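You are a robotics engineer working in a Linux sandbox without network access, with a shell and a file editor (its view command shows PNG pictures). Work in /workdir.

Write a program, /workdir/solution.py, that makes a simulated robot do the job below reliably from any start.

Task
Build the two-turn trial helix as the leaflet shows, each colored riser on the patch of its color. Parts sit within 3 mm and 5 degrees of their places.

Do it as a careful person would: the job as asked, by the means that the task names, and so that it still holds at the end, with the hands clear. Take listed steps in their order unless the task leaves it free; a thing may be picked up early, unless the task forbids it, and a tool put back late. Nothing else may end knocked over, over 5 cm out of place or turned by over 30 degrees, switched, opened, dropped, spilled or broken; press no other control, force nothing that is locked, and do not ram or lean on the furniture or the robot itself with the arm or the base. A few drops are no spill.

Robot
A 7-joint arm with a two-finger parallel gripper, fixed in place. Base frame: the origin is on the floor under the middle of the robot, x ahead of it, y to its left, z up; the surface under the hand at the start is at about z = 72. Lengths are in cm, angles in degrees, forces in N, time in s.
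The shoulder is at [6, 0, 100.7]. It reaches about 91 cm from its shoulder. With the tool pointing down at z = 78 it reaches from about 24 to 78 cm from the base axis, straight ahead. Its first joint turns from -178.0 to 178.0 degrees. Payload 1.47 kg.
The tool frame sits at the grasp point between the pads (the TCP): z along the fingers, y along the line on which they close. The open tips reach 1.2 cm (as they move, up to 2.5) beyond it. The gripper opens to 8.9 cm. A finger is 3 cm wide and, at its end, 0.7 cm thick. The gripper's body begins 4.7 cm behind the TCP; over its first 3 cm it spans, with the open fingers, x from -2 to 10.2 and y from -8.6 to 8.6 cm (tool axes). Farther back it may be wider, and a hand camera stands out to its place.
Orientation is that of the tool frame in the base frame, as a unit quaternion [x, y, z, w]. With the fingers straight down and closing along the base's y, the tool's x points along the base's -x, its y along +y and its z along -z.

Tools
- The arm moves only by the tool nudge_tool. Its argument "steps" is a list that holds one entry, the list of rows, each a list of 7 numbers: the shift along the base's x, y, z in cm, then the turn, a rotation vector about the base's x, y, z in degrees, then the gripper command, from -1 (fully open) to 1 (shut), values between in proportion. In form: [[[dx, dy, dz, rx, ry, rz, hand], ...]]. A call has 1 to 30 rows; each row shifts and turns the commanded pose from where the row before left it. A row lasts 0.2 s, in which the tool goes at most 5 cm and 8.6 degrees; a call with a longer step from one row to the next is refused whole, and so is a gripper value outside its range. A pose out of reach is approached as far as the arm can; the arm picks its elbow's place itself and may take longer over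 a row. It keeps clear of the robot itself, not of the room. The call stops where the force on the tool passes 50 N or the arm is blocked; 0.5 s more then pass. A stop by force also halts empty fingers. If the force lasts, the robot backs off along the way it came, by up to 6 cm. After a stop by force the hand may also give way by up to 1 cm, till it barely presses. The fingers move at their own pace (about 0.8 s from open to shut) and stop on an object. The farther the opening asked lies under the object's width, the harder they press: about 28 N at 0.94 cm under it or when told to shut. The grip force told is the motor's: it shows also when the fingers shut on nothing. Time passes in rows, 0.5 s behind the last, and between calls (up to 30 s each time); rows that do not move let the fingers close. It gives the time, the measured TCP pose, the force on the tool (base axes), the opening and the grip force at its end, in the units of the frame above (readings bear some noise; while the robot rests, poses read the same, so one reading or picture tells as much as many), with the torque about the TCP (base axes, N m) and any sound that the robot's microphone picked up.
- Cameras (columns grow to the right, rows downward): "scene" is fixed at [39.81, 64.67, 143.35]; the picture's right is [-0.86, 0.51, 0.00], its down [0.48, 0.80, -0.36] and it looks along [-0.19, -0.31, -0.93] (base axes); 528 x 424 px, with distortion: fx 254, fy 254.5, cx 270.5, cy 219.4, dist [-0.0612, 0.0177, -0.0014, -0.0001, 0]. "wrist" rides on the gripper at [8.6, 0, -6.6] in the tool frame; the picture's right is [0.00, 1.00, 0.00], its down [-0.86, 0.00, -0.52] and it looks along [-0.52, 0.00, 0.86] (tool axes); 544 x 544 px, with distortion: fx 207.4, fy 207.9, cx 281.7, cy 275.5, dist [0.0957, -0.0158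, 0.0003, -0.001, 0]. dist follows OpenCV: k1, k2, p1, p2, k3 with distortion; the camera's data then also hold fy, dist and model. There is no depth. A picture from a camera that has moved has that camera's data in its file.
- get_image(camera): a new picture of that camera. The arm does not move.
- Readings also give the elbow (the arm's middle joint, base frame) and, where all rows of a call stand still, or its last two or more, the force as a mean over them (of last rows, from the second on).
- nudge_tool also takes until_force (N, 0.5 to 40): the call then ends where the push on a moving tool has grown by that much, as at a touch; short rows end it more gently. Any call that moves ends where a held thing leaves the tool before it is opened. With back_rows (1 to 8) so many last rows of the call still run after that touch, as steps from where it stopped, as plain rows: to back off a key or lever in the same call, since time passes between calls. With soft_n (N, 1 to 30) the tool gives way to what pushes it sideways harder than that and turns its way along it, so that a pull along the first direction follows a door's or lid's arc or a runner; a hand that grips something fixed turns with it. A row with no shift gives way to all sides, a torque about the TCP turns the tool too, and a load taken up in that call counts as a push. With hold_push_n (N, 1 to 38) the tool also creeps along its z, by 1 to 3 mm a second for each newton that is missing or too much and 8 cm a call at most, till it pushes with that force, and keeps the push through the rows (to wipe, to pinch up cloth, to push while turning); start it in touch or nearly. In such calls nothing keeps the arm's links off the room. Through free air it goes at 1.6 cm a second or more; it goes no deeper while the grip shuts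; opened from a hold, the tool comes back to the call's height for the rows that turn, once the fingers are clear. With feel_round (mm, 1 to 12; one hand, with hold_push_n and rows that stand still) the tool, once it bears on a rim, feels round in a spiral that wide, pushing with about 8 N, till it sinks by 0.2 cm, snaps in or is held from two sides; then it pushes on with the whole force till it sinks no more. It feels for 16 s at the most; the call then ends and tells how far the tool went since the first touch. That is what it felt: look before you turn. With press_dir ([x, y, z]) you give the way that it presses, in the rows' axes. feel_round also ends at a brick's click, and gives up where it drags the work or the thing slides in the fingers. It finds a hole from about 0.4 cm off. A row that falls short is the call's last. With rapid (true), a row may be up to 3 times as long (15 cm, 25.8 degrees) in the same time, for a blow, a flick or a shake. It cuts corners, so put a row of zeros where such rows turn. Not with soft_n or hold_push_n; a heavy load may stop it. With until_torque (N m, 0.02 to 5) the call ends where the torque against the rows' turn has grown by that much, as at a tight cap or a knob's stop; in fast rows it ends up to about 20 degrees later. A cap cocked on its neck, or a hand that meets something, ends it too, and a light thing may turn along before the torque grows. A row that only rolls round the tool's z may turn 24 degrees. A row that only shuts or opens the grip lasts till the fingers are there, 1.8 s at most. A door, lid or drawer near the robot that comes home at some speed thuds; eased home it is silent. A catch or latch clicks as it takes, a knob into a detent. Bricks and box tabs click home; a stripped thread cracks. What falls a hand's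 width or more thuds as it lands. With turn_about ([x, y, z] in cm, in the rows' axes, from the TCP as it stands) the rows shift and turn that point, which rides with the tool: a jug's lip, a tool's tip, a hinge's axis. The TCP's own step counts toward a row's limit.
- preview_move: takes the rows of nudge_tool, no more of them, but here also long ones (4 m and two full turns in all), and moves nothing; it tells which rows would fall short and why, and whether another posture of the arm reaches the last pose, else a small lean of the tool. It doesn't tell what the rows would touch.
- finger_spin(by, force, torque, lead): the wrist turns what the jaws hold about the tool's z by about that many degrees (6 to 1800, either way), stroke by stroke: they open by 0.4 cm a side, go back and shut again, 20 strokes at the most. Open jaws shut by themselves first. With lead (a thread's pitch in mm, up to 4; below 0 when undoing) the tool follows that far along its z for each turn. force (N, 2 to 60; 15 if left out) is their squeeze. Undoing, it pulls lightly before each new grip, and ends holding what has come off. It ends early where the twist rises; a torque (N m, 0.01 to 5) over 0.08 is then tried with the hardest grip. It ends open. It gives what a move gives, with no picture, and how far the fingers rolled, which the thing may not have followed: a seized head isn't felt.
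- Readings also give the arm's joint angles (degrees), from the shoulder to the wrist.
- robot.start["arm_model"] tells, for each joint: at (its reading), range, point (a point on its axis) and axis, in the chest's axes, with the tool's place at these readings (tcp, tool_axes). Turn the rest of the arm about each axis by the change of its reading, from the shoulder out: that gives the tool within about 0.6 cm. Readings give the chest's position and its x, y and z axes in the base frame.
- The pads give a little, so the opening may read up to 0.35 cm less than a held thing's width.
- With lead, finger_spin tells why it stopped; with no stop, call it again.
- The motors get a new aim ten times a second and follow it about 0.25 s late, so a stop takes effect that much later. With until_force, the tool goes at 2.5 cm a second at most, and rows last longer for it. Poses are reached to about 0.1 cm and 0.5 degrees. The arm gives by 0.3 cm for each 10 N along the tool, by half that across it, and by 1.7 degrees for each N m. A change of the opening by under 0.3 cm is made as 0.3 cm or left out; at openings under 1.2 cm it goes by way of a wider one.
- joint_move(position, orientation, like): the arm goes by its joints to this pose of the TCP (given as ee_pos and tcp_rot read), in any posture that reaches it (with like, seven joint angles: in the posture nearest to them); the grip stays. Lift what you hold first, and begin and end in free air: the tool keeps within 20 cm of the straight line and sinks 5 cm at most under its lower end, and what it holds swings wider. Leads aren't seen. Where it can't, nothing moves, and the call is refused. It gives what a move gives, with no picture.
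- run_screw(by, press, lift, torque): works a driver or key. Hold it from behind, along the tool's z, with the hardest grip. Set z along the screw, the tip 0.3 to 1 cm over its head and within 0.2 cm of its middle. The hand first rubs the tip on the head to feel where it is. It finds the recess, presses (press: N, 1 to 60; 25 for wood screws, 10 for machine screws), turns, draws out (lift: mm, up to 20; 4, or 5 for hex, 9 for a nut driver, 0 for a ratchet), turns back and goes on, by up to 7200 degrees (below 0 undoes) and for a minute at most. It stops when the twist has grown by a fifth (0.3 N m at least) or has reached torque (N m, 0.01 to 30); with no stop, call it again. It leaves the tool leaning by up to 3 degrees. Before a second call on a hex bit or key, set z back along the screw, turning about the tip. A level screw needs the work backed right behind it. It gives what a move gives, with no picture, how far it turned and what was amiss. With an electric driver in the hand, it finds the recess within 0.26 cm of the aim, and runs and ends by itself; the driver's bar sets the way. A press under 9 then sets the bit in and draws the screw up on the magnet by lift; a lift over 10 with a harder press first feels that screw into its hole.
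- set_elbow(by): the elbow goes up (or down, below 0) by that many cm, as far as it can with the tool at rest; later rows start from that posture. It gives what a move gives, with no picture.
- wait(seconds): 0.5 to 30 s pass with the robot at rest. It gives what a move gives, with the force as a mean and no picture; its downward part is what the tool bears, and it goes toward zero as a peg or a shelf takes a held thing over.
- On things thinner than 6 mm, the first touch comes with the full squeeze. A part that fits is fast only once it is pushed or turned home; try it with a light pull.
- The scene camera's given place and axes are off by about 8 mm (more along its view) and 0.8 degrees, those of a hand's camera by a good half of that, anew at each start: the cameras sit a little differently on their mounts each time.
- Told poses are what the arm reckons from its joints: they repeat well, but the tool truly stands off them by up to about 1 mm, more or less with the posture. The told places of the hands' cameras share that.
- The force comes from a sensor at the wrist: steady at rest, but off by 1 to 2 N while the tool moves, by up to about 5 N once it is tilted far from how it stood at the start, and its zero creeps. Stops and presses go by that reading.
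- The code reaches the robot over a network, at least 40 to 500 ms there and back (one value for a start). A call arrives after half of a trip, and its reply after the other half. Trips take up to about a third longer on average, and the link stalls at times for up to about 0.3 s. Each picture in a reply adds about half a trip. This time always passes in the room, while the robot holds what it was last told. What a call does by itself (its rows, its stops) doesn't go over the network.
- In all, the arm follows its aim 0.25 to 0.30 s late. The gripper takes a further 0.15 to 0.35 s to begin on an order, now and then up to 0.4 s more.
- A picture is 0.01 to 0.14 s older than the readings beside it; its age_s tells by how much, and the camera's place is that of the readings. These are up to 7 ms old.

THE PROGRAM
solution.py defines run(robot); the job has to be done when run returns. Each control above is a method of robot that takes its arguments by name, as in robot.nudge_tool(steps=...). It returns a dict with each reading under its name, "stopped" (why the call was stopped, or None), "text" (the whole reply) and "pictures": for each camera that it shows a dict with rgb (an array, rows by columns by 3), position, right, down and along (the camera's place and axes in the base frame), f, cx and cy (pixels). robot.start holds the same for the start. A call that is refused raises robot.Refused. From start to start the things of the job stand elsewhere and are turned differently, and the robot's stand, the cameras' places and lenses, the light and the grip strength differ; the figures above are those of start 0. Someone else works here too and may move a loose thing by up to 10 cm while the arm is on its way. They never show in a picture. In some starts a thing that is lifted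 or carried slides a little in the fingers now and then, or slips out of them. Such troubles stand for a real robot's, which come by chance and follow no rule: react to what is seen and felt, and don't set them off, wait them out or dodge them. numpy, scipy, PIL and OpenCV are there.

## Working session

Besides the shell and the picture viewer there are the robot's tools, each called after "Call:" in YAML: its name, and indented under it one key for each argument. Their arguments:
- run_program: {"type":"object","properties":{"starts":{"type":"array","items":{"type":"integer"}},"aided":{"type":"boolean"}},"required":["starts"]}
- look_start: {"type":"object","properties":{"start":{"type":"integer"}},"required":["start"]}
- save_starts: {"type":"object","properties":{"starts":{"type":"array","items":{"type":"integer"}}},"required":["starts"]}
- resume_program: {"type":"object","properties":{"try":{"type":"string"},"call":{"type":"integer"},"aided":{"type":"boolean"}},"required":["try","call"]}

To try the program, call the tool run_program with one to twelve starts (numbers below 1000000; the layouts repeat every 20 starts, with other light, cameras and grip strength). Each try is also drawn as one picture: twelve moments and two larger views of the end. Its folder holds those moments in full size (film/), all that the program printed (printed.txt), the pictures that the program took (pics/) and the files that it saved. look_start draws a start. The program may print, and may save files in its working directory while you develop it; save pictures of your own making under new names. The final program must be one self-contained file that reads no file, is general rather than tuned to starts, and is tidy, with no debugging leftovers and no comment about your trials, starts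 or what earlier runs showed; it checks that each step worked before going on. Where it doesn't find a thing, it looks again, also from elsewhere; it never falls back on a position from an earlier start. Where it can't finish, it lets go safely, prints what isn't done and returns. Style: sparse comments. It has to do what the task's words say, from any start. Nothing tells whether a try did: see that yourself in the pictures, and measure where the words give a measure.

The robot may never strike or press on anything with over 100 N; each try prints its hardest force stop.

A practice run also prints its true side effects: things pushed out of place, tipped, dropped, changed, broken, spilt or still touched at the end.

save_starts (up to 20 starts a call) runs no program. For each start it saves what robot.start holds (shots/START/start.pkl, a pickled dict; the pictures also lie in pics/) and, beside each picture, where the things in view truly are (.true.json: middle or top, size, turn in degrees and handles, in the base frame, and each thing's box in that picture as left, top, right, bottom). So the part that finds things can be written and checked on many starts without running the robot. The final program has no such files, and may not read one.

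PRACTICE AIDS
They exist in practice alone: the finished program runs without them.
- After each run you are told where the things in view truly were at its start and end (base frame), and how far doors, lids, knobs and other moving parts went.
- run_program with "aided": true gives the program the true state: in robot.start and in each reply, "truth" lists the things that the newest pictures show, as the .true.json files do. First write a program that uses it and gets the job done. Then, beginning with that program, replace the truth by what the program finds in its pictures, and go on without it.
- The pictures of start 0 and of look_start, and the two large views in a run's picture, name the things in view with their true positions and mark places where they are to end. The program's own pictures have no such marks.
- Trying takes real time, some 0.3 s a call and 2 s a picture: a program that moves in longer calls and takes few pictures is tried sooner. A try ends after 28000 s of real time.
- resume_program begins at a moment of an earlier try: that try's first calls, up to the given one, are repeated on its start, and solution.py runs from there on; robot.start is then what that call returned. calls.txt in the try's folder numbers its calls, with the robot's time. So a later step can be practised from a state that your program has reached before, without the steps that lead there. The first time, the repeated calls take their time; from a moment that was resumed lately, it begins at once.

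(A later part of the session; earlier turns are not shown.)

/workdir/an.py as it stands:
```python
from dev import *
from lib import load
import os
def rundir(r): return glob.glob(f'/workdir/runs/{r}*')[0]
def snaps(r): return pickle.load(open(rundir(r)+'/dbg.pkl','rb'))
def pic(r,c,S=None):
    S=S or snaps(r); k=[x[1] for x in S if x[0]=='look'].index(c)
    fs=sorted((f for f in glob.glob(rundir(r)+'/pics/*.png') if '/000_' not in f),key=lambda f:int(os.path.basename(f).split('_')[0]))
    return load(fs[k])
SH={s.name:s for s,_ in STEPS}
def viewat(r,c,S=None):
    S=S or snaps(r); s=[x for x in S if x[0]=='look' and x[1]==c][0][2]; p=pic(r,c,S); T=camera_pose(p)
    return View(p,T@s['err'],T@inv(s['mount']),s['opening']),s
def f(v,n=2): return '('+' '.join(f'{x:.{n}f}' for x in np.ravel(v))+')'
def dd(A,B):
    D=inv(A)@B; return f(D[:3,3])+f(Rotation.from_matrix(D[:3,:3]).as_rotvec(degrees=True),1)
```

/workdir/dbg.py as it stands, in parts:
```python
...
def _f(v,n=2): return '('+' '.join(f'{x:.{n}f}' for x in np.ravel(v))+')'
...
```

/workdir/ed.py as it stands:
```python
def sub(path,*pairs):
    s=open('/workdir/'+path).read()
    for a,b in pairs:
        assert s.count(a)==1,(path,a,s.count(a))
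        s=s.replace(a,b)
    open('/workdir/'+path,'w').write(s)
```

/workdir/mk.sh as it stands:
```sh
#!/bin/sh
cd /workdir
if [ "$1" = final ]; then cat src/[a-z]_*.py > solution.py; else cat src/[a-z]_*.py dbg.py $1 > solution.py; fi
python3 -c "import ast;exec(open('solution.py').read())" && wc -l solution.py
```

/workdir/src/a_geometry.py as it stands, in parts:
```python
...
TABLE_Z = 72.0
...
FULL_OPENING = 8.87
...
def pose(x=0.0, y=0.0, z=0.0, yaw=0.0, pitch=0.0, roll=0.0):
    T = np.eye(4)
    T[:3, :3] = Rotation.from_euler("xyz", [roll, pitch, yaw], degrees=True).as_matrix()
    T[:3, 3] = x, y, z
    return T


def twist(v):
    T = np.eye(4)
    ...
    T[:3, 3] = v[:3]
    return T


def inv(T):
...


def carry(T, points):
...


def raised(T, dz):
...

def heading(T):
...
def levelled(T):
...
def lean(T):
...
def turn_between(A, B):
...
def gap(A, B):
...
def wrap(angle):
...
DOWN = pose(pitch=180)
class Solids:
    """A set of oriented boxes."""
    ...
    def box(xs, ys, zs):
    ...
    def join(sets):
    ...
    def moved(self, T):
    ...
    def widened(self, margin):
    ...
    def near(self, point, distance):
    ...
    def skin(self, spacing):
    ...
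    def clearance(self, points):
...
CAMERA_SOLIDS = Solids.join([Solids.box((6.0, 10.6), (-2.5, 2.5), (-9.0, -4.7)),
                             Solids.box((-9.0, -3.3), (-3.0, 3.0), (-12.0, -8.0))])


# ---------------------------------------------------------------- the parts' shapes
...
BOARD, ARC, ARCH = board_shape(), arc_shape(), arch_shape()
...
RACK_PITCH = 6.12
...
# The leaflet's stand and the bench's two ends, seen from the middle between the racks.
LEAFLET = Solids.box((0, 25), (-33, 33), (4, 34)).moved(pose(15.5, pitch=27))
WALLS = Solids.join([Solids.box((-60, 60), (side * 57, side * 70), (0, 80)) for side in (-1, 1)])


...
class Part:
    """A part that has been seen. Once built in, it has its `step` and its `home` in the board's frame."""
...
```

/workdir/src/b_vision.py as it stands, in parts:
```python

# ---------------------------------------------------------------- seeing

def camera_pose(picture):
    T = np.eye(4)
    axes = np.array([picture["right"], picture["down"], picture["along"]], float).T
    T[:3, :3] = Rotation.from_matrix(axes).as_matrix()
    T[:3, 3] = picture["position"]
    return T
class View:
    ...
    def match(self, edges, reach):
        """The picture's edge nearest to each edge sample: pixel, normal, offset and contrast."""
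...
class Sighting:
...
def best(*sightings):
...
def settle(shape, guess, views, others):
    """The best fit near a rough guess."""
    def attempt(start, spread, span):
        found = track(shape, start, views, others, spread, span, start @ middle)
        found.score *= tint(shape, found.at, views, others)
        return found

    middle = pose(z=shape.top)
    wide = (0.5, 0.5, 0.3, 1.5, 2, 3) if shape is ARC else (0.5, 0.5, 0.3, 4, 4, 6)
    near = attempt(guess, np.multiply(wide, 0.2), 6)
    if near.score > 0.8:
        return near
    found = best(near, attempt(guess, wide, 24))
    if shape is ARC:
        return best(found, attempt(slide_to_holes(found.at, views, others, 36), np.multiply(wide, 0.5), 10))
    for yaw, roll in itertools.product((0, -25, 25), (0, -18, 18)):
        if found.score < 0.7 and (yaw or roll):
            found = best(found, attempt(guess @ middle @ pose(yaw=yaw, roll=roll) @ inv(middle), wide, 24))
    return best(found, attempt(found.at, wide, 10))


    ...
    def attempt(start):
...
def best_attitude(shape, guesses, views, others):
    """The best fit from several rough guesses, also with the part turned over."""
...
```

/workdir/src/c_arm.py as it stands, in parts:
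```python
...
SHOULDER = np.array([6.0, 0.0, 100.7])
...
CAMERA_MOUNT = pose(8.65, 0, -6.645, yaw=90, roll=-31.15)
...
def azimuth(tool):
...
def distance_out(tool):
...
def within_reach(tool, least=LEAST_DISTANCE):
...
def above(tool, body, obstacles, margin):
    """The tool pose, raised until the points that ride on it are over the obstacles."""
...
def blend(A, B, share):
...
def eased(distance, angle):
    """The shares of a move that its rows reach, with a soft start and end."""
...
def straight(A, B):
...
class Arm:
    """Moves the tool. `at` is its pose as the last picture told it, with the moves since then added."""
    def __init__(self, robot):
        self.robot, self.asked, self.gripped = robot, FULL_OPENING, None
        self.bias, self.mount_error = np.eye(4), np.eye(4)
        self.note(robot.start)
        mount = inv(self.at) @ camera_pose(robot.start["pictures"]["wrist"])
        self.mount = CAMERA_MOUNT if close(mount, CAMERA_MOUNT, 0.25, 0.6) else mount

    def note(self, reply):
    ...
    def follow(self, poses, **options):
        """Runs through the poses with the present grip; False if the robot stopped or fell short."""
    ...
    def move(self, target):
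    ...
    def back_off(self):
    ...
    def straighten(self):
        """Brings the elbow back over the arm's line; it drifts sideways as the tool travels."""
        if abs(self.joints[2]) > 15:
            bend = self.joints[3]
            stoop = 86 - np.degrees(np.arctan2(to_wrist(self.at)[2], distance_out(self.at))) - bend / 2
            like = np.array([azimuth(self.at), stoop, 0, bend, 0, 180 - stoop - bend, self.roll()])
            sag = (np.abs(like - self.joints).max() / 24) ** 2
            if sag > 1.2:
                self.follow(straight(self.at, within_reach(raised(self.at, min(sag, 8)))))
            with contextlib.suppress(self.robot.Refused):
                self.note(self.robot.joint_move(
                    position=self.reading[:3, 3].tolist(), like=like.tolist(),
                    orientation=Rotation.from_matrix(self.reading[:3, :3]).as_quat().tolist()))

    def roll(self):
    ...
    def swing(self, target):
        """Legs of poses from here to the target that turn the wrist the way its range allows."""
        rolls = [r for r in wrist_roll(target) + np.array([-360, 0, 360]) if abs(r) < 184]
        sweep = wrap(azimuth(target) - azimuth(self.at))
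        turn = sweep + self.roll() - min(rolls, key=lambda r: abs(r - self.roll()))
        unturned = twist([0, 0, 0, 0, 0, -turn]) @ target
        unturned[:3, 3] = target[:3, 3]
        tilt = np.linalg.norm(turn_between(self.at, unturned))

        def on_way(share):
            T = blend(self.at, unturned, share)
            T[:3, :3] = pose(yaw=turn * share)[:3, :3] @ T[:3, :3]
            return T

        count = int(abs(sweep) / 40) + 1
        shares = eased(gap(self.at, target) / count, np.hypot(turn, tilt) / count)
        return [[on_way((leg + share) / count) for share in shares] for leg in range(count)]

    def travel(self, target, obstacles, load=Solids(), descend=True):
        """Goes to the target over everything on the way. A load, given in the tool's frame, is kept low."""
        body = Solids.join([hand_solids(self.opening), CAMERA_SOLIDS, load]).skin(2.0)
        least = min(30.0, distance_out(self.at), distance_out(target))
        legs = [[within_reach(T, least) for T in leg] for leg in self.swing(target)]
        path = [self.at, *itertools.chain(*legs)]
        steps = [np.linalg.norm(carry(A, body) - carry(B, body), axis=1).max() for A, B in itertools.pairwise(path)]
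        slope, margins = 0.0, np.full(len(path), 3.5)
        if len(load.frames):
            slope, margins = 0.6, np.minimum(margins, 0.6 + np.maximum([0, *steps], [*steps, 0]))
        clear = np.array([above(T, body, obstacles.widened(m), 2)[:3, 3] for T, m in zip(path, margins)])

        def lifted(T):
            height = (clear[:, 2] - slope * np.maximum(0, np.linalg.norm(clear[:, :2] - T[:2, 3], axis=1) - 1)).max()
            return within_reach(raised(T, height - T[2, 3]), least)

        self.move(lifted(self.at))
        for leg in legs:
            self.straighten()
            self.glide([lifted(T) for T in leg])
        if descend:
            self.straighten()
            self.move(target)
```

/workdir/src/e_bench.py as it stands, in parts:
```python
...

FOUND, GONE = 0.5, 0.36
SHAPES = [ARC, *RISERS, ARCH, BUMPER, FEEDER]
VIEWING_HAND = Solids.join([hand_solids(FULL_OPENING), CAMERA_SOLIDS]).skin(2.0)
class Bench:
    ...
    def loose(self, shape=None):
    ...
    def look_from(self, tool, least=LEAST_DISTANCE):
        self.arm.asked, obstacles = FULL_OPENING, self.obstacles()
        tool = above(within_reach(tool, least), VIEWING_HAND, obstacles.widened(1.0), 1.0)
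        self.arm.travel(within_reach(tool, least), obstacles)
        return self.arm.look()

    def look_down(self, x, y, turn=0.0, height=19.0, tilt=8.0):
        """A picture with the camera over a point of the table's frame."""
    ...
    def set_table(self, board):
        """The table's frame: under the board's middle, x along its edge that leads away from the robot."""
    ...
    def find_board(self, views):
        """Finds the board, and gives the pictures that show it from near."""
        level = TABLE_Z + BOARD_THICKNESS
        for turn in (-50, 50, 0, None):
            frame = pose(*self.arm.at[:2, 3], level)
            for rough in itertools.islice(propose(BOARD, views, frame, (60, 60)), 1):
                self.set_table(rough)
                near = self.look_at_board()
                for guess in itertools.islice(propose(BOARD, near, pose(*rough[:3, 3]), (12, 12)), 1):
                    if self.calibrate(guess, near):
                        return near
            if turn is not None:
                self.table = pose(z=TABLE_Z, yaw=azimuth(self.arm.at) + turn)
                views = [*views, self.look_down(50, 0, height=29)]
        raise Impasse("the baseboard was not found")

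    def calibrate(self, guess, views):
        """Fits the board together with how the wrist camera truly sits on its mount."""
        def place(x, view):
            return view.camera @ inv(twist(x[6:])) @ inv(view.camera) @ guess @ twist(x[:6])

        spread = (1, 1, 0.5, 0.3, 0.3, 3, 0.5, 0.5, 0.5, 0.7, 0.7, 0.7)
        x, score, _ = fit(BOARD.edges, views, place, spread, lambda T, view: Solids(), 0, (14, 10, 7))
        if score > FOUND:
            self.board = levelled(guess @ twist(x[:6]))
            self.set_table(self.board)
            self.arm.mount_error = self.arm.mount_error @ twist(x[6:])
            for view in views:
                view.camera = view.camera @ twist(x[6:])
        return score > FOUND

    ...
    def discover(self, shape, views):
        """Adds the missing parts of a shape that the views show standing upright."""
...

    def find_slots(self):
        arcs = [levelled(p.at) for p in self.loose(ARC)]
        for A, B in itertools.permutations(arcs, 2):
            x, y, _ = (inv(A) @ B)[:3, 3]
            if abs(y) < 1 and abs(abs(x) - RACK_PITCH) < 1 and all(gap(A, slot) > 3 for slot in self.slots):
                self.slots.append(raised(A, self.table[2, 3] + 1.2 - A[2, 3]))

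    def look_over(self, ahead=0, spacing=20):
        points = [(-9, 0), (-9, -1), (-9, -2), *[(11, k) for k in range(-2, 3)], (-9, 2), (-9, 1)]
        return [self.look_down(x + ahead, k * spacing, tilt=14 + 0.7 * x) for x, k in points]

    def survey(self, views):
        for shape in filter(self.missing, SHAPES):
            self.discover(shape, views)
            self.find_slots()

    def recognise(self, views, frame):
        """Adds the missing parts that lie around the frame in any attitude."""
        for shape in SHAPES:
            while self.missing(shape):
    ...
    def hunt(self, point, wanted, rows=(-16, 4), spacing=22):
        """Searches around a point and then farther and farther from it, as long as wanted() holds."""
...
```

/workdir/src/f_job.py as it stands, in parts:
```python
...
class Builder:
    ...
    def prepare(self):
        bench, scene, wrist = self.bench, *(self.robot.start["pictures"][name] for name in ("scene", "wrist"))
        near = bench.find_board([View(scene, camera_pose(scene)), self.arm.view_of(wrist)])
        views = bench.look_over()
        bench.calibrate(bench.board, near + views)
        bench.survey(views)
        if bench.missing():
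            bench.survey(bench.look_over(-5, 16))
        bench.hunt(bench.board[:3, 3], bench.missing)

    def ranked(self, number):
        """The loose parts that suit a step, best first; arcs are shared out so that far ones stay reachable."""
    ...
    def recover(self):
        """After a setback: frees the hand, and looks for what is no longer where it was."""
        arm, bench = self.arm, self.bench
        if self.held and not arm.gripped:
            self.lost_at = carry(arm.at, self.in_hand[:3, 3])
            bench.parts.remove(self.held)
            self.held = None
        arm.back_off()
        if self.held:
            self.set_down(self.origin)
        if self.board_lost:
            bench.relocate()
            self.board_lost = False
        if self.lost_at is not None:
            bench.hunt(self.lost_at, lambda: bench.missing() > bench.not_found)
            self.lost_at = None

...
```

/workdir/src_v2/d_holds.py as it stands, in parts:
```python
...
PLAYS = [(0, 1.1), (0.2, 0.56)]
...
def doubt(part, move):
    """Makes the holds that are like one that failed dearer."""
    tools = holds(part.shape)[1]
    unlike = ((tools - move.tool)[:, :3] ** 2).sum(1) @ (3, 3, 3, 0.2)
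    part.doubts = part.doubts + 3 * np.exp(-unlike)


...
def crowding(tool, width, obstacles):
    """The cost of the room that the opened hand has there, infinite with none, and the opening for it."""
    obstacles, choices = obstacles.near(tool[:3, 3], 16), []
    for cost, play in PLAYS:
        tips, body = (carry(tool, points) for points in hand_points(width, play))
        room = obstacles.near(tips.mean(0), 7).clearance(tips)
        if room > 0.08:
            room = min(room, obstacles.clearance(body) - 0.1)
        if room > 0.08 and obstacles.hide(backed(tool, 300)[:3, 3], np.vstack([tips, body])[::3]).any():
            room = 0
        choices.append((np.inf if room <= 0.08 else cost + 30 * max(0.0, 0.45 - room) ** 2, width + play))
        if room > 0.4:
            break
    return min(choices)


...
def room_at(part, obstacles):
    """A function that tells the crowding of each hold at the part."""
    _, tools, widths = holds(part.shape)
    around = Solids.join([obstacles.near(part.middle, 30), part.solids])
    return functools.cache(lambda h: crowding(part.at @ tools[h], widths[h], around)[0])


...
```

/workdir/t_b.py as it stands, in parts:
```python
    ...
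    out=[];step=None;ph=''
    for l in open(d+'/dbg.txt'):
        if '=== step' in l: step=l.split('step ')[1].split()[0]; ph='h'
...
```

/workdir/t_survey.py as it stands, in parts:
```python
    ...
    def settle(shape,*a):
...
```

View /workdir/start0/pics/000_scene.png

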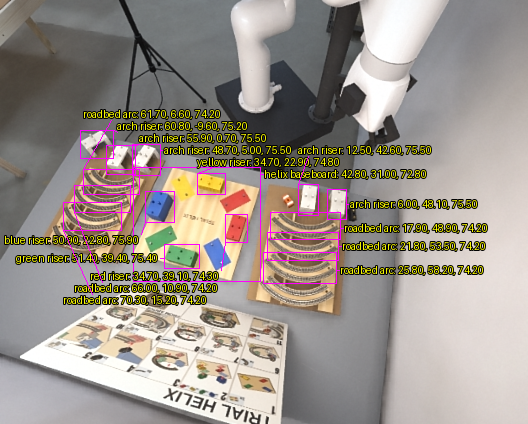

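```bash
cd /workdir && cat dev.py ed.py | head -60; cat > t_a.py <<'E'
from an import *
for d in sorted(glob.glob('runs/01[56]*')):
    r=d.split('/')[1]; S=snaps(r); s=[x for x in S if x[0]=='look'][-1][2]
    sl=inv(s['table'])@np.array(s['slots']); c=pose(x=sl[:,0,3].mean(),yaw=heading(sl).mean()); sl=inv(c)@sl
    L=sorted([T for T in sl if T[1,3]>0],key=lambda T:T[0,3]); R=sorted([T for T in sl if T[1,3]<0],key=lambda T:T[0,3])
    print(r,'yaw %.1f x %.1f'%(heading(c),c[0,3]),'L',f([T[0,3] for T in L],1),'y %.1f h %.1f'%(np.mean([T[1,3] for T in L]),np.mean([heading(T) for T in L])),'R',f([T[0,3] for T in R],1),'y %.1f h %.1f'%(np.mean([T[1,3] for T in R]),np.mean([heading(T) for T in R])))
E
export OMP_NUM_THREADS=1 OPENBLAS_NUM_THREADS=1; python3 t_a.py
```

```text
import sys,glob,pickle,time,json
src=''.join(open(f).read() for f in sorted(glob.glob('/workdir/src/[a-z]_*.py')))
exec(src)
from lib import sheet
MOUNT0=pose(8.65,0,-6.645,yaw=90,roll=-31.16)
def mkview(p,cal=np.eye(4)):
    T=camera_pose(p); return View(p,T@cal,T@inv(MOUNT0),p['grip_width'])
def draw(view,items,blockers=Solids(),s=2,crop=None):
    im=cv2.resize(view.rgb.astype(np.uint8),None,fx=s,fy=s,interpolation=cv2.INTER_CUBIC)
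    for shape,T,*c in items:
        e=moved_edges(T,shape.edges); e=e[view.visible(e,Solids.join([blockers,Solids() if shape is ARC else shape.solids.grown(-.02).moved(T)]))]
        for u in (view.project(e[:,:3])+.5)*s-.5: cv2.circle(im,(int(round(u[0]*16)),int(round(u[1]*16))),14,c[0] if c else (0,255,255),-1,cv2.LINE_AA,4)
    if crop is not None:
        u=(view.project(np.array(crop[0]))*s).astype(int); h=crop[1]*s; im=cv2.copyMakeBorder(im,h,h,h,h,0)[max(0,u[1]):u[1]+2*h,max(0,u[0]):u[0]+2*h]
    return im
def survey(n): return pickle.load(open(glob.glob(f'/workdir/runs/00[45]_start{n}/log.pkl')[0],'rb'))
def sub(path,*pairs):
    s=open('/workdir/'+path).read()
    for a,b in pairs:
        assert s.count(a)==1,(path,a,s.count(a))
        s=s.replace(a,b)
    open('/workdir/'+path,'w').write(s)
015_start23 yaw -0.4 x 7.0 L (-8.9 -2.9 3.3 9.4) y 29.7 h -2.4 R (-9.3 -3.3 2.8 8.9) y -31.0 h 2.4
015_start24 yaw -1.4 x 7.2 L (-9.8 -3.7 2.4 8.5) y 29.2 h -0.3 R (-8.4 -2.4 3.7 9.9) y -30.7 h 0.3
015_start25 yaw -2.3 x 7.7 L (-9.1 -3.0 3.1 9.2) y 29.5 h 0.0 R (-9.1 -3.1 3.0 9.2) y -30.5 h -0.0
015_start26 yaw -1.0 x 6.3 L (-8.8 -2.7 3.3 9.5) y 30.0 h 0.5 R (-9.5 -3.3 2.7 8.9) y -30.4 h -0.5
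015_start27 yaw 1.8 x 6.0 L (-9.3 -3.2 2.9 9.0) y 32.7 h -0.0 R (-8.9 -2.8 3.3 9.4) y -29.0 h 0.0
015_start28 yaw -1.0 x 1.4 L (-9.5 -3.4 2.7 8.8) y 30.8 h 0.3 R (-8.8 -2.7 3.4 9.5) y -28.8 h -0.3
015_start29 yaw -3.3 x 11.7 L (-9.0 -2.9 3.2 9.3) y 29.0 h 0.8 R (-9.2 -3.1 3.0 9.1) y -31.7 h -0.8
015_start30 yaw -0.8 x 6.3 L (-10.2 -4.1 2.0 8.1) y 29.8 h -1.1 R (-8.1 -2.0 4.1 10.2) y -29.0 h 1.1
015_start31 yaw -0.3 x 6.2 L (-10.1 -4.0 2.1 8.2) y 30.1 h -0.3 R (-8.2 -2.1 4.0 10.1) y -30.0 h 0.3
015_start36 yaw -0.3 x 7.6 L (-8.3 -2.2 3.9 10.0) y 29.6 h 0.5 R (-10.0 -3.9 2.2 8.3) y -30.3 h -0.5
016_start32 yaw -1.9 x 8.0 L (-8.6 -2.5 3.6 9.8) y 29.6 h 0.8 R (-9.7 -3.6 2.5 8.6) y -30.3 h -0.8
016_start33 yaw 6.8 x 5.1 L (-5.7 0.4 6.4) y 32.5 h -3.6 R (-10.4 -4.3 1.8 7.9) y -32.5 h 2.7
016_start34 yaw 1.3 x -1.9 L (-9.1 -3.0 3.1 9.1) y 31.1 h 0.0 R (-9.1 -3.0 3.1 9.2) y -29.0 h -0.0
016_start35 yaw -2.4 x 7.5 L (-9.1 -3.0 3.1 9.2) y 29.4 h 0.0 R (-9.1 -3.1 3.0 9.2) y -30.7 h -0.0
016_start37 yaw 7.9 x 6.5 L (-8.0 -1.9 4.2 10.3) y 34.8 h 3.3 R (-9.8 -3.7 2.4 8.5) y -31.2 h -3.3
016_start38 yaw -2.2 x 7.1 L (-9.4 -3.3 2.8 8.9) y 32.4 h -0.2 R (-9.0 -2.9 3.2 9.3) y -29.7 h 0.2
016_start39 yaw 1.4 x 7.0 L (-9.1 -3.0 3.1 9.2) y 31.2 h 0.0 R (-9.1 -3.1 3.1 9.2) y -28.9 h -0.0
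016_start40 yaw 2.7 x 6.2 L (-8.4 -2.3 3.8 9.9) y 31.2 h 2.4 R (-9.8 -3.8 2.3 8.4) y -30.5 h -2.4
016_start41 yaw -4.6 x 7.2 L (-9.3 -3.3 2.9 9.0) y 29.0 h 1.6 R (-8.8 -2.7 3.4 9.5) y -31.3 h -1.6
016_start42 yaw -1.2 x 6.5 L (-9.1 -3.0 3.1 9.2) y 30.5 h 0.1 R (-9.2 -3.1 3.0 9.1) y -29.6 h -0.1
016_start45 yaw -2.3 x 7.7 L (-9.1 -3.0 3.1 9.2) y 29.5 h 0.0 R (-9.2 -3.1 3.0 9.1) y -30.5 h -0.0
016_start51 yaw -0.3 x 6.2 L (-10.1 -4.0 2.1 8.2) y 30.0 h -0.3 R (-8.2 -2.1 4.0 10.1) y -29.9 h 0.3
```

```bash
cd /workdir && cp -r src src_v3 && python3 - <<'E'
from ed import sub
sub('src/a_geometry.py',
("""                             Solids.box((-9.0, -3.3), (-3.0, 3.0), (-12.0, -8.0))])
""","""                             Solids.box((-9.0, -3.3), (-3.0, 3.0), (-12.0, -8.0))])
WRIST_POINTS = Solids.box((-5, 5), (-5, 5), (-30, -9)).skin(6)
"""),
("""LEAFLET = Solids.box((0, 25), (-33, 33), (4, 34)).moved(pose(15.5, pitch=27))
WALLS = Solids.join([Solids.box((-60, 60), (side * 57, side * 70), (0, 80)) for side in (-1, 1)])
""","""WALL_DISTANCE = 57.0
LEAFLET = Solids.box((0, 25), (-33, 33), (4, 34)).moved(pose(15.5, pitch=27))
WALLS = Solids.join([Solids.box((-60, 60), (side * WALL_DISTANCE, side * 120), (0, 80)) for side in (-1, 1)])
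"""))
sub('src/c_arm.py',
("""        self.robot, self.asked, self.gripped = robot, FULL_OPENING, None
""","""        self.robot, self.asked, self.gripped, self.room = robot, FULL_OPENING, None, None
"""),
("""            sag = (np.abs(like - self.joints).max() / 24) ** 2
            if sag > 1.2:
                self.follow(straight(self.at, within_reach(raised(self.at, min(sag, 8)))))
            with contextlib.suppress(self.robot.Refused):
                self.note(self.robot.joint_move(
                    position=self.reading[:3, 3].tolist(), like=like.tolist(),
                    orientation=Rotation.from_matrix(self.reading[:3, :3]).as_quat().tolist()))
""","""            position, orientation = self.reading[:3, 3], Rotation.from_matrix(self.reading[:3, :3]).as_quat()
            stages = int(np.abs(like - self.joints).max() / 26) + 1
            with contextlib.suppress(self.robot.Refused):
                for stage in np.linspace(self.joints, like, stages + 1)[1:]:
                    self.note(self.robot.joint_move(position=position.tolist(), orientation=orientation.tolist(),
                                                    like=stage.tolist()))
"""),
("""        unturned = twist([0, 0, 0, 0, 0, -turn]) @ target
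        unturned[:3, 3] = target[:3, 3]
        tilt = np.linalg.norm(turn_between(self.at, unturned))

        def on_way(share):
            T = blend(self.at, unturned, share)
            T[:3, :3] = pose(yaw=turn * share)[:3, :3] @ T[:3, :3]
            return T

        count = int(abs(sweep) / 40) + 1
        shares = eased(gap(self.at, target) / count, np.hypot(turn, tilt) / count)
        return [[on_way((leg + share) / count) for share in shares] for leg in range(count)]
""","""        rest = inv(self.at) @ target
        spin = np.degrees(np.arctan2(rest[1, 0] - rest[0, 1], rest[0, 0] + rest[1, 1]))
        spin = wrap(spin + turn) - turn
        unspun, count = target @ pose(yaw=-spin), int(abs(sweep) / 40) + 1
        shares = eased(gap(self.at, target) / count, np.hypot(spin, lean(rest)) / count)
        return [[blend(self.at, unspun, s) @ pose(yaw=spin * s) for s in (leg + shares) / count] for leg in range(count)]

    def off_walls(self, tool, body):
        \"\"\"The tool pose, shifted until the wrist and the points that ride on it are within the bench's ends.\"\"\"
        if self.room is None:
            return tool
        ys = carry(inv(self.room) @ tool, np.vstack([body, WRIST_POINTS]))[:, 1]
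        shift = max(0.0, -WALL_DISTANCE - ys.min()) - max(0.0, ys.max() - WALL_DISTANCE)
        return pose(*shift * self.room[:3, 1]) @ tool
"""),
("""        legs = [[within_reach(T, least) for T in leg] for leg in self.swing(target)]
""","""        legs = [[within_reach(self.off_walls(T, body), least) for T in leg] for leg in self.swing(target)]
"""))
sub('src/d_holds.py',
("""    unlike = ((tools - move.tool)[:, :3] ** 2).sum(1) @ (3, 3, 3, 0.2)
    part.doubts = part.doubts + 3 * np.exp(-unlike)
""","""    offsets = ((tools - move.tool)[:, :3] ** 2).sum(1)
    part.doubts = part.doubts + 3 * np.exp(-offsets @ (3, 3, 3, 0.2)) + 1.5 * np.exp(-offsets @ (0, 0, 3, 0.1))
"""),
("""    obstacles, choices = obstacles.near(tool[:3, 3], 16), []
""","""    wrist = carry(tool, WRIST_POINTS)
    if obstacles.near(wrist.mean(0), 13).clearance(wrist) < 0:
        return np.inf, width + PLAYS[0][1]
    obstacles, choices = obstacles.near(tool[:3, 3], 16), []
"""),
("""    around = Solids.join([obstacles.near(part.middle, 30), part.solids])
""","""    around = Solids.join([obstacles.near(part.middle, 36), part.solids])
"""))
sub('src/e_bench.py',
("""        tool = above(within_reach(tool, least), VIEWING_HAND, obstacles.widened(1.0), 1.0)
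        self.arm.travel(within_reach(tool, least), obstacles)
""","""        tool = within_reach(self.arm.off_walls(tool, VIEWING_HAND), least)
        self.arm.travel(within_reach(above(tool, VIEWING_HAND, obstacles.widened(1.0), 1.0), least), obstacles)
"""),
("""        for turn in (-50, 50, 0, None):
""","""        for turn in (90, -90, 0, None):
"""),
("""                self.table = pose(z=TABLE_Z, yaw=azimuth(self.arm.at) + turn)
                views = [*views, self.look_down(50, 0, height=29)]
""","""                self.table = pose(z=TABLE_Z, yaw=azimuth(self.arm.at))
                views = [*views, self.look_down(48, 0, turn, 32, 0)]
"""),
("""            self.set_table(self.board)
            self.arm.mount_error""","""            self.set_table(self.board)
            self.arm.room = self.centre
            self.arm.mount_error"""),
("""    def find_slots(self):
        arcs = [levelled(p.at) for p in self.loose(ARC)]
        for A, B in itertools.permutations(arcs, 2):
            x, y, _ = (inv(A) @ B)[:3, 3]
            if abs(y) < 1 and abs(abs(x) - RACK_PITCH) < 1 and all(gap(A, slot) > 3 for slot in self.slots):
                self.slots.append(raised(A, self.table[2, 3] + 1.2 - A[2, 3]))
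""","""    def find_slots(self):
        \"\"\"A rack holds four arcs in a row; an arc that lies elsewhere has left the nearest of the empty slots.\"\"\"
        def away(places, distance):
            return [T for T in places if all(gap(T, slot) > distance for slot in self.slots)]

        arcs, self.slots = [levelled(p.at) for p in self.loose(ARC)], []
        for A, B in itertools.permutations(arcs, 2):
            x, y, _ = (inv(A) @ B)[:3, 3]
            if abs(y) < 1 and abs(abs(x) - RACK_PITCH) < 1 and away([A], 3):
                self.slots.append(raised(A, self.table[2, 3] + 1.2 - A[2, 3]))
        while len(self.slots) < len(arcs):
            short = [T for T in self.slots if sum(gap(T, slot) < 4 * RACK_PITCH for slot in self.slots) < 4]
            empty = away([T @ pose(x=side * RACK_PITCH) for T in short for side in (-1, 1)], 3)
            pairs = list(itertools.product(empty, away(arcs, 1.2)))
            if not pairs:
                break
            self.slots.append(min(pairs, key=lambda pair: gap(*pair))[0])
        self.arm.room = self.centre
"""),
("""            self.discover(shape, views)
            self.find_slots()
""","""            self.discover(shape, views)
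            self.find_slots()
"""))
sub('src/f_job.py',
("""        bench.hunt(bench.board[:3, 3], bench.missing)
""","""        bench.hunt(bench.board[:3, 3], bench.missing)
        bench.find_slots()
"""))
E
cat t_survey.py t_plan.py sv.py calls.py
```

```text
from an import *
import dev
for r in sys.argv[1:]:
    S=snaps(r); looks=[x for x in S if x[0]=='look']; k=[i for i,x in enumerate(looks) if x[2]['parts']][0]; s=looks[k][2]
    views=[]
    for x in looks[4:14]:
        p=pic(r,x[1],S); T=camera_pose(p); views.append(View(p,T@s['err'],T@inv(s['mount']),x[2]['opening']))
    b=Bench(None); b.board,b.table=s['board'],s['table']; log=[]; t0=time.time()
    real=settle
    def settle(shape,*a):
        fo=real(shape,*a); log.append((shape,fo.score,fo.count)); return fo
    dev.settle=settle; b.survey(views); settle=dev.settle=real
    print(r[4:],'first look',k,'missing',[x.name for x in SHAPES if b.missing(x)],'%.0fs'%(time.time()-t0),*[x.name[:4]+':'+' '.join('%.0f'%(100*sc) for sh,sc,c in log if sh is x) for x in SHAPES],flush=True)
from an import *
cals=pickle.load(open('cals.pkl','rb'))
for n in map(int,sys.argv[1:]):
    b=Bench(None); cal,B=cals[n]; b.board=levelled(B); b.set_table(b.board); t0=time.time()
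    if os.path.exists(f'v/det{n}.pkl'):
        P,b.slots=pickle.load(open(f'v/det{n}.pkl','rb')); b.parts=[Part(SH[a],T) for a,T in P]
    else:
        it=iter([mkview(p,cal) for p in survey(n)]); b.look_down=lambda *a:next(it); b.survey()
        pickle.dump(([(p.shape.name,p.at) for p in b.parts],b.slots),open(f'v/det{n}.pkl','wb'))
    t1=time.time()
    J=Builder.__new__(Builder); J.bench=b; txt=[]
    miss=[s.name for s in SHAPES if b.missing(s)]
    for k,(shape,home) in enumerate(STEPS):
        if not b.loose(shape): txt.append('--'); continue
        for _ in range(3):
            for p,goal in J.choices(k):
                m=J.plan(p,goal)
                if m: break
            if not m: txt.append('XXX'); break
            txt.append(p.shape.name[:2]+'%.1f'%m.cost+('P' if m.rest is not None else ''))
            if m.rest is None: p.at=m.target; assert b.adopt(p,k); break
            p.at,p.strayed=m.rest,goal is not None
    print(n,miss,len(b.slots),round(t1-t0),round(time.time()-t1),' '.join(txt),flush=True)
# sv.py run calls... : sheet of looks with model overlay
from an import *
r=sys.argv[1]; S=snaps(r); ims=[]
for c in sys.argv[2:]:
    over=c.endswith('o'); c=int(c.rstrip('o')); v,s=viewat(r,c,S)
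    items=[(SH[n],(v.tool@s['in_hand'] if h else at)) for n,at,home,h in s['parts']] if over else []
    im=draw(v,items,s=2); cv2.putText(im,str(c),(10,50),0,1.6,(255,255,0),3); ims.append(im)
sheet(ims,'v/sv.png',min(3,len(ims)),min(800,1650//min(3,len(ims))))
from an import *
S=snaps(sys.argv[1]); a,b=map(int,sys.argv[2:4])
for x in S:
    if a<=x[1]<=b:
        if x[0]=='look': print(x[1],'look'); continue
        r=x[3]; rows=np.array(x[2]['steps'][0]) if x[0]=='nudge' else np.zeros((0,7))
        print(x[1],x[0][:5],len(rows),f(rows[:,:6].sum(0),1),'->',r['time'],f(r['ee_pos']),'w',r['grip_width'],r['finger_force'],'F',f(r['ft_force'],1),(r['stopped'] or '')[:60],r.get('the tool went since the first touch',''),[v for k,v in r.items() if 'sound' in k or 'hear' in k])
```

```bash
cd /workdir && cat > t_b2.py <<'E'
from an import *
import re
for r in sys.argv[1:]:
    S=snaps(r); L=open(rundir(r)+'/dbg.txt').read().split('\n'); looks=[x[1] for x in S if x[0]=='look']; out=[]
    for l in L:
        m=re.match(r'\[ *(\d+) .*inspect (0\.\d+) .* at \((.*)\)',l)
        if not m or float(m[2])>0.8: continue
        c=int(m[1]); k=looks.index(c); v1,s=viewat(r,c,S); v0,_=viewat(r,looks[k-1],S)
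        p=carry(s['table'],[float(x) for x in m[3].split()]); P=[Part(SH[n],at) for n,at,_,_ in s['parts']]
        part=min(P,key=lambda q:np.linalg.norm(q.at[:3,3]-p))
        if part.shape is ARC: continue
        others=Solids.join([q.solids for q in P if q is not part])
        a=settle(part.shape,part.at,[v0,v1],others); b=best_attitude(part.shape,[a.at],[v0,v1],others)
        out.append(f'{c} {part.shape.name[:6]} {a.score:.2f}/{a.count} l{lean(a.at):.0f} -> {b.score:.2f}/{b.count} l{lean(b.at):.0f}')
    print(r,' | '.join(out),flush=True)
E
export OMP_NUM_THREADS=1 OPENBLAS_NUM_THREADS=1; (python3 t_b2.py $(ls runs | grep 015_) > v/o1.txt 2>&1 &) ; python3 t_b2.py $(ls runs | grep 016_); sleep 5; cat v/o1.txt
```

```text
016_start32 
016_start33 
016_start34 
016_start35 
016_start37 
016_start38 
016_start39 242 feeder 0.75/204 l1 -> 0.75/203 l0 | 544 track  0.56/254 l3 -> 0.84/196 l89 | 590 track  0.60/254 l2 -> 0.87/190 l89
016_start40 113 green  0.78/138 l1 -> 0.79/138 l1 | 246 feeder 0.66/145 l18 -> 0.66/145 l18 | 549 track  0.75/192 l4 -> 0.75/192 l4
016_start41 
016_start42 300 feeder 0.80/202 l1 -> 0.80/204 l1
016_start45 271 feeder 0.77/210 l1 -> 0.77/210 l1
016_start51 
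015_start23 291 feeder 0.79/170 l13 -> 0.77/179 l11 | 309 feeder 0.74/214 l0 -> 0.74/214 l1 | 612 track  0.77/222 l1 -> 0.77/222 l2
015_start24 
015_start25 
015_start26 
015_start27 
015_start28 
015_start29 
015_start30 322 arch r 0.94/137 l0 -> 0.95/137 l0 | 346 arch r 0.93/136 l0 -> 0.93/137 l1
015_start31 
015_start36 
```

```bash
cd /workdir && python3 - <<'E'
from ed import sub
sub('src/b_vision.py',
("""    return best(found, attempt(found.at, wide, 10))
""","""    found = best(found, attempt(found.at, wide, 10))
    return best(found, best_attitude(shape, [found.at], views, others)) if FOUND < found.score < 0.75 else found
"""),
("""# ---------------------------------------------------------------- seeing

""","""# ---------------------------------------------------------------- seeing

# The share of its edges by which a thing counts as found, and under which it counts as gone.
FOUND, GONE = 0.5, 0.36


"""))
sub('src/e_bench.py',("""FOUND, GONE = 0.5, 0.36
""",""))
E
sed -i 's/b=Bench(None)/b=Bench(type("A",(),{})())/' t_survey.py t_plan.py
sed -i "s/'%.0fs'%(time.time()-t0),/'slots',len(b.slots),'leans',[round(lean(p.at)) for p in b.parts if lean(p.at)>8],'%.0fs'%(time.time()-t0),/" t_survey.py
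export OMP_NUM_THREADS=1 OPENBLAS_NUM_THREADS=1; (python3 t_survey.py 016_start33 016_start39 016_start40 015_start23 015_start30 > v/o1.txt 2>&1 &) ; python3 t_plan.py 0 3 9 13 16 19; cat v/o1.txt; ./lg.sh 016_start39 150 | tail -42 | head -20
```

```text
0 [] 8 0 20 re0.7 ye0.7 gr0.4 bl0.1 ro1.9 ro2.1 ro2.1 fe2.6 ar0.1 ro0.1 ar0.1 ar0.1 ar0.1 ro2.1 ro0.1 ro3.7 ar0.3 ro0.1 tr1.5
3 [] 8 0 26 re0.7 ye0.7 gr0.4 bl0.1 ro2.1 ro0.1 ro2.3 fe3.6P fe1.5 ar0.1 ro0.1 ar0.1 ar0.1 ar0.3 ro2.3 ro2.9 ro2.7 ar0.3 ro5.0 tr4.1
9 [] 8 0 32 re0.8 ye0.8 gr0.3 bl0.2 ro1.8 ro4.2 ro3.3 fe1.5 ar0.1 ro3.2 ar0.1 ar0.1 ar0.3 ro0.1 ro8.0 ro9.9 ar0.3 ro10.1 tr2.1
13 [] 7 0 19 re0.7 ye0.7 gr0.4 bl0.1 ro2.7 ro1.9 ro2.0 fe1.6 ar0.1 ro0.1 ar0.1 ar0.1 ar2.2 ro2.1 ro3.2 ro1.8 ar0.1 ro0.1 tr1.5
16 [] 8 0 24 re0.7 ye0.7 gr0.7 bl0.1 ro2.6 ro0.1 ro2.5 fe1.5 ar0.1 ro2.2 ar0.1 ar0.1 ar0.1 ro6.0 ro4.7 ro9.4 ar0.3 ro13.2P ro0.1 tr1.5
19 [] 8 0 20 re0.7 ye0.7 gr0.4 bl0.0 ro3.5 ro2.0 ro0.2 fe3.3 ar0.1 ro2.1 ar0.1 ar0.1 ar0.3 ro0.2 ro2.1 ro2.0 ar0.3 ro0.2 tr3.9
start33 first look 14 missing [] slots 8 leans [13] 5s road:84 86 85 86 83 87 85 75 red :87 yell:91 gree:86 blue:83 arch:84 88 88 85 85 trac:87 feed:86
start39 first look 14 missing [] slots 8 leans [92] 5s road:71 78 70 71 63 63 69 71 red :81 yell:85 gree:84 blue:80 arch:88 79 78 83 85 trac:80 feed:75
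start40 first look 14 missing [] slots 8 leans [18] 6s road:64 70 73 66 60 63 64 55 red :77 yell:83 gree:76 blue:72 arch:73 74 81 87 91 trac:71 feed:72
start23 first look 14 missing [] slots 8 leans [13] 5s road:72 63 77 59 70 55 64 63 red :78 yell:86 gree:81 blue:73 arch:84 80 75 79 75 trac:78 feed:72
start30 first look 14 missing [] slots 8 leans [] 4s road:85 83 83 88 85 88 89 11 12 11 81 red :84 yell:88 gree:88 blue:82 arch:87 83 87 89 75 trac:89 feed:80
[606 1064s] 15 F (1.6 -1.3 3.0) w 3.81 z 87.73 row 5: touch 
[607 1081s] 3 F (0.7 -2.3 8.3) w 3.81 z 87.65 
[608 1081s] in hand 0.53/60 (0.03 -0.00 -0.00)(-0.0 0.1 -0.1)
[610 1083s] in hand 0.56/56 (-0.05 0.10 -0.20)(-10.3 0.0 0.1)
[612 1085s] in hand 0.57/50 (-0.00 0.00 0.01)(0.1 0.1 -0.0)
[614 1089s] 20 F (2.2 -1.6 3.2) w 3.81 z 87.35 row 10: touch 
[615 1091s] 13 F (2.0 -1.8 3.7) w 3.81 z 87.35 row 4: touch 
[616 1108s] 3 F (4.4 -4.4 9.9) w 3.81 z 87.25 
[617 1108s] in hand 0.60/50 (0.01 -0.00 0.00)(-0.0 -0.1 0.0)
[619 1110s] in hand 0.59/50 (0.04 0.00 0.01)(0.1 -0.1 -0.1)
[621 1112s] in hand 0.56/51 (0.05 0.00 -0.00)(0.0 0.0 -0.1)
[623 1117s] 20 F (2.0 -1.2 2.9) w 3.81 z 87.39 row 11: touch 
[624 1118s] 14 F (1.8 -1.5 3.5) w 3.81 z 87.38 row 4: touch 
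[625 1136s] 3 F (5.0 -4.6 11.3) w 3.81 z 87.26 
[626 1136s] in hand 0.56/56 (-0.00 -0.00 0.00)(-0.0 -0.2 0.0)
[627 1137s] !!! insert the track bumper does not go onto its pins
[628 1139s] set down
[633 1151s] !!! set_down the arm did not get to its aim
[634 1152s] set down
[636 1156s] !!! set_down the arm did not get to its aim
```

```bash
cd /workdir && sed -n '628,640p' runs/016_start39/calls.txt | cut -c1-150; cat > unwind.py <<'E'
def run(robot):
    arm=Arm.__new__(Arm); arm.robot=robot; arm.asked=2.5; arm.gripped=None; arm.room=None; arm.bias=np.eye(4); arm.mount_error=np.eye(4); arm.mount=CAMERA_MOUNT
    arm.note(robot.start); print(arm.joints,_f(arm.at[:3,3]),lean(arm.at@DOWN),azimuth(arm.at),distance_out(arm.at))
    jm=robot.joint_move
    class R:
        Refused=robot.Refused
        def nudge_tool(s,**k): return robot.nudge_tool(**k)
        def joint_move(s,**k):
            try: r=jm(**k)
            except robot.Refused as e: print('refused',str(e)[:200]); raise
            print(_f(k['like'],0),r['joint angles'],r['ee_pos'],r['time']); return r
    arm.robot=R()
    arm.straighten()
    print(arm.joints)
    try: arm.travel(pose(30,40,100,45)@DOWN,Solids.box((-100,100),(-100,100),(0,90)))
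    except Setback as e: print(e)
    print(arm.joints,_f(arm.at[:3,3]))
E
./mk.sh unwind.py
```

```text
628 1138.6 s nudge_tool
629 1140.4 s nudge_tool
630 1141.7 s joint_move
631 1147.0 s nudge_tool
632 1148.6 s nudge_tool
633 1150.7 s nudge_tool
634 1152.1 s nudge_tool
635 1153.8 s nudge_tool
636 1155.7 s nudge_tool
637 1157.0 s nudge_tool
638 1158.1 s nudge_tool
639 1159.2 s nudge_tool
640 1160.4 s nudge_tool
1925 solution.py
```

Call:
resume_program:
  try: "016_start39"
  call: 633

```text
start 39: the program ran to its end; ended at 1174 s after 13 calls; force stops 0; side effects: helix bumper is still touched; picture: runs/017_start39/film.png
truly, at the start (base frame, cm): helix baseboard middle [36.7, 36.7, 72.8], turned -46.0 degrees; red riser middle [28.8, 45.1, 74.3], turned 44.0 degrees; yellow riser middle [28.4, 28.8, 74.8], turned -46.0 degrees; green riser middle [45.4, 45.0, 75.4], turned -46.0 degrees; blue riser middle [44.6, 28.4, 75.9], turned 44.0 degrees; arch riser middle [-3.9, 55.0, 75.2], turned 35.0 degrees; arch riser middle [6.3, 50.2, 75.5], turned 45.0 degrees; arch riser middle [41.2, 10.4, 75.2], turned -116.0 degrees; arch riser middle [48.8, 7.8, 75.5], turned 45.0 degrees; arch riser middle [54.8, 1.8, 75.5], turned 45.0 degrees; roadbed arc middle [12.2, 56.1, 74.2], turned -45.0 degrees; roadbed arc middle [54.7, 13.7, 74.2], turned -45.0 degrees; roadbed arc middle [16.5, 60.4, 74.2], turned -45.0 degrees; roadbed arc middle [59.0, 18.0, 74.2], turned -45.0 degrees; roadbed arc middle [20.8, 64.7, 74.2], turned -45.0 degrees; roadbed arc middle [63.3, 22.3, 74.2], turned -45.0 degrees
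truly, at the end (base frame, cm): helix baseboard middle [36.7, 36.9, 72.8], turned -47.0 degrees; yellow riser middle [36.4, 24.9, 74.8], turned -92.0 degrees; green riser middle [48.7, 36.5, 75.4], turned 178.0 degrees; blue riser middle [37.0, 48.9, 75.9], turned 88.0 degrees; arch riser middle [24.6, 37.3, 81.6], turned -1.0 degrees; arch riser middle [48.7, 36.5, 79.4], turned -2.0 degrees; arch riser middle [37.1, 48.9, 80.5], turned -92.0 degrees; arch riser middle [36.4, 25.0, 78.3], turned 88.0 degrees; arch riser middle [24.7, 37.2, 77.2], turned -1.0 degrees; roadbed arc middle [43.9, 29.2, 80.8], turned -137.0 degrees; roadbed arc middle [44.4, 44.1, 77.5], turned -47.0 degrees; roadbed arc middle [29.5, 44.6, 83.0], turned 43.0 degrees; roadbed arc middle [29.1, 29.8, 79.7], turned 133.0 degrees; roadbed arc middle [44.4, 44.1, 81.9], turned -47.0 degrees; roadbed arc middle [29.5, 44.6, 78.6], turned 43.0 degrees; roadbed arc middle [29.1, 29.7, 75.3], turned 133.0 degrees
[175.3, -63.3, -92.1, 104.5, -32.5, 93.6, 69.1] (21.57 39.25 90.09) 34.016762773714674 58.408300251397506 53.322777783273736
(152 -46 -74 104 -26 85 62) [175.3, -62.3, -92.8, 104.6, -31.7, 93.1, 68.4] [21.54, 39.23, 90.05] 1151.3
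refused it found no way there; nothing moved
[175.3, -62.3, -92.8, 104.6, -31.7, 93.1, 68.4]
(152 -37 -72 96 -16 94 59) [175.4, -49.0, -90.5, 96.2, -18.7, 100.6, 64.6] [21.45, 39.26, 100.03] 1155.8
refused it found no way there; nothing moved
(149 -58 -52 107 -53 100 -128) [162.4, -54.5, -73.6, 109.2, -51.3, 91.5, -127.5] [30.0, 39.99, 99.99] 1166.4
(126 -42 -39 107 -40 92 -138) [161.6, -51.8, -74.6, 109.4, -49.3, 89.7, -128.8] [30.01, 40.0, 99.98] 1167.4
(104 -27 -26 107 -26 84 -147) [108.0, -2.3, -48.2, 113.2, -2.0, 68.5, -164.1] [30.0, 40.04, 99.94] 1169.5
(82 -11 -13 107 -13 76 -157) [89.9, -1.9, -30.4, 113.1, -1.1, 68.7, -164.8] [29.98, 40.01, 100.06] 1170.9
(59 5 0 107 0 68 -166) [65.8, -1.7, -6.6, 113.3, -0.4, 68.6, -165.4] [29.99, 39.97, 100.02] 1172.3
[66.0, -1.6, -6.8, 113.2, -0.4, 68.6, -165.9] (30.00 40.00 100.00)
```

```bash
cd /workdir && python3 - <<'E'
from ed import sub
sub('src/c_arm.py',
("""            position, orientation = self.reading[:3, 3], Rotation.from_matrix(self.reading[:3, :3]).as_quat()
            stages = int(np.abs(like - self.joints).max() / 26) + 1
            with contextlib.suppress(self.robot.Refused):
                for stage in np.linspace(self.joints, like, stages + 1)[1:]:
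                    self.note(self.robot.joint_move(position=position.tolist(), orientation=orientation.tolist(),
                                                    like=stage.tolist()))
""","""            sag = (np.abs(like - self.joints).max() / 24) ** 2
            if sag > 1.2:
                self.follow(straight(self.at, within_reach(raised(self.at, min(sag, 8)))))
            position, orientation = self.reading[:3, 3], Rotation.from_matrix(self.reading[:3, :3]).as_quat()
            for stage in np.linspace(self.joints, like, int(np.abs(like - self.joints).max() / 40) + 2)[1:]:
                with contextlib.suppress(self.robot.Refused):
                    self.note(self.robot.joint_move(position=position.tolist(), orientation=orientation.tolist(),
                                                    like=stage.tolist()))

    def unwind(self):
        \"\"\"Gets out of a twisted posture by way of a plain pose high over the table.\"\"\"
        if abs(self.joints[2]) > 45:
            plain = pose(*SHOULDER, azimuth(self.at)) @ pose(45, yaw=180 - np.clip(self.roll(), -90, 90)) @ DOWN
            self.follow(straight(self.at, within_reach(raised(self.at, max(0.0, plain[2, 3] - self.at[2, 3])))))
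            self.follow(list(itertools.chain(*self.swing(plain))))
            self.straighten()
"""))
sub('src/f_job.py',("""        arm.back_off()
        if self.held:
""","""        arm.back_off()
        arm.unwind()
        if self.held:
"""))
s=open('unwind.py').read()
s=s[:s.index('    arm.straighten()')]+"""    arm.back_off(); arm.unwind()
    print(arm.joints,_f(arm.at[:3,3]),arm.roll())
"""
open('unwind.py','w').write(s)
E
./mk.sh unwind.py
```

```text
1933 solution.py
```

Call:
resume_program:
  try: "016_start39"
  call: 633

```text
start 39: the program ran to its end; ended at 1163 s after 7 calls; force stops 0; side effects: helix bumper is still touched; picture: runs/018_start39/film.png
truly, at the start (base frame, cm): helix baseboard middle [36.7, 36.7, 72.8], turned -46.0 degrees; red riser middle [28.8, 45.1, 74.3], turned 44.0 degrees; yellow riser middle [28.4, 28.8, 74.8], turned -46.0 degrees; green riser middle [45.4, 45.0, 75.4], turned -46.0 degrees; blue riser middle [44.6, 28.4, 75.9], turned 44.0 degrees; arch riser middle [-3.9, 55.0, 75.2], turned 35.0 degrees; arch riser middle [6.3, 50.2, 75.5], turned 45.0 degrees; arch riser middle [41.2, 10.4, 75.2], turned -116.0 degrees; arch riser middle [48.8, 7.8, 75.5], turned 45.0 degrees; arch riser middle [54.8, 1.8, 75.5], turned 45.0 degrees; roadbed arc middle [12.2, 56.1, 74.2], turned -45.0 degrees; roadbed arc middle [54.7, 13.7, 74.2], turned -45.0 degrees; roadbed arc middle [16.5, 60.4, 74.2], turned -45.0 degrees; roadbed arc middle [59.0, 18.0, 74.2], turned -45.0 degrees; roadbed arc middle [20.8, 64.7, 74.2], turned -45.0 degrees; roadbed arc middle [63.3, 22.3, 74.2], turned -45.0 degrees
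truly, at the end (base frame, cm): helix baseboard middle [36.7, 36.9, 72.8], turned -47.0 degrees; red riser middle [24.7, 37.2, 74.3], turned -1.0 degrees; yellow riser middle [36.4, 24.9, 74.8], turned -92.0 degrees; green riser middle [48.7, 36.5, 75.4], turned 178.0 degrees; blue riser middle [37.0, 48.9, 75.9], turned 88.0 degrees; arch riser middle [24.6, 37.3, 81.6], turned -1.0 degrees; arch riser middle [48.7, 36.5, 79.4], turned -2.0 degrees; arch riser middle [37.1, 48.9, 80.5], turned -92.0 degrees; arch riser middle [36.4, 25.0, 78.3], turned 88.0 degrees; arch riser middle [24.7, 37.2, 77.2], turned -1.0 degrees; roadbed arc middle [43.9, 29.2, 80.8], turned -137.0 degrees; roadbed arc middle [44.4, 44.1, 77.5], turned -47.0 degrees; roadbed arc middle [29.5, 44.6, 83.0], turned 43.0 degrees; roadbed arc middle [29.1, 29.8, 79.7], turned 133.0 degrees; roadbed arc middle [44.4, 44.1, 81.9], turned -47.0 degrees; roadbed arc middle [29.5, 44.6, 78.6], turned 43.0 degrees
[175.3, -63.3, -92.1, 104.5, -32.5, 93.6, 69.1] (21.57 39.25 90.09) 34.016762773714674 58.408300251397506 53.322777783273736
(123 -26 -46 105 -24 85 51) [122.5, -11.6, -57.4, 103.4, -10.0, 82.8, 39.7] [29.46, 38.35, 108.71] 1160.2
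(90 -13 -23 109 -12 75 41) [85.9, -6.5, -25.3, 103.8, -3.0, 81.9, 34.0] [29.41, 38.33, 108.69] 1161.8
(58 1 0 113 0 66 31) [63.5, -5.8, -4.5, 103.7, -0.6, 81.9, 32.0] [29.46, 38.35, 108.73] 1163.3
[63.5, -5.8, -4.5, 103.7, -0.6, 81.9, 32.0] (29.46 38.35 108.73) 31.562201662623238
```

```bash
cd /workdir; ./mk.sh
```

```text
1919 solution.py
```

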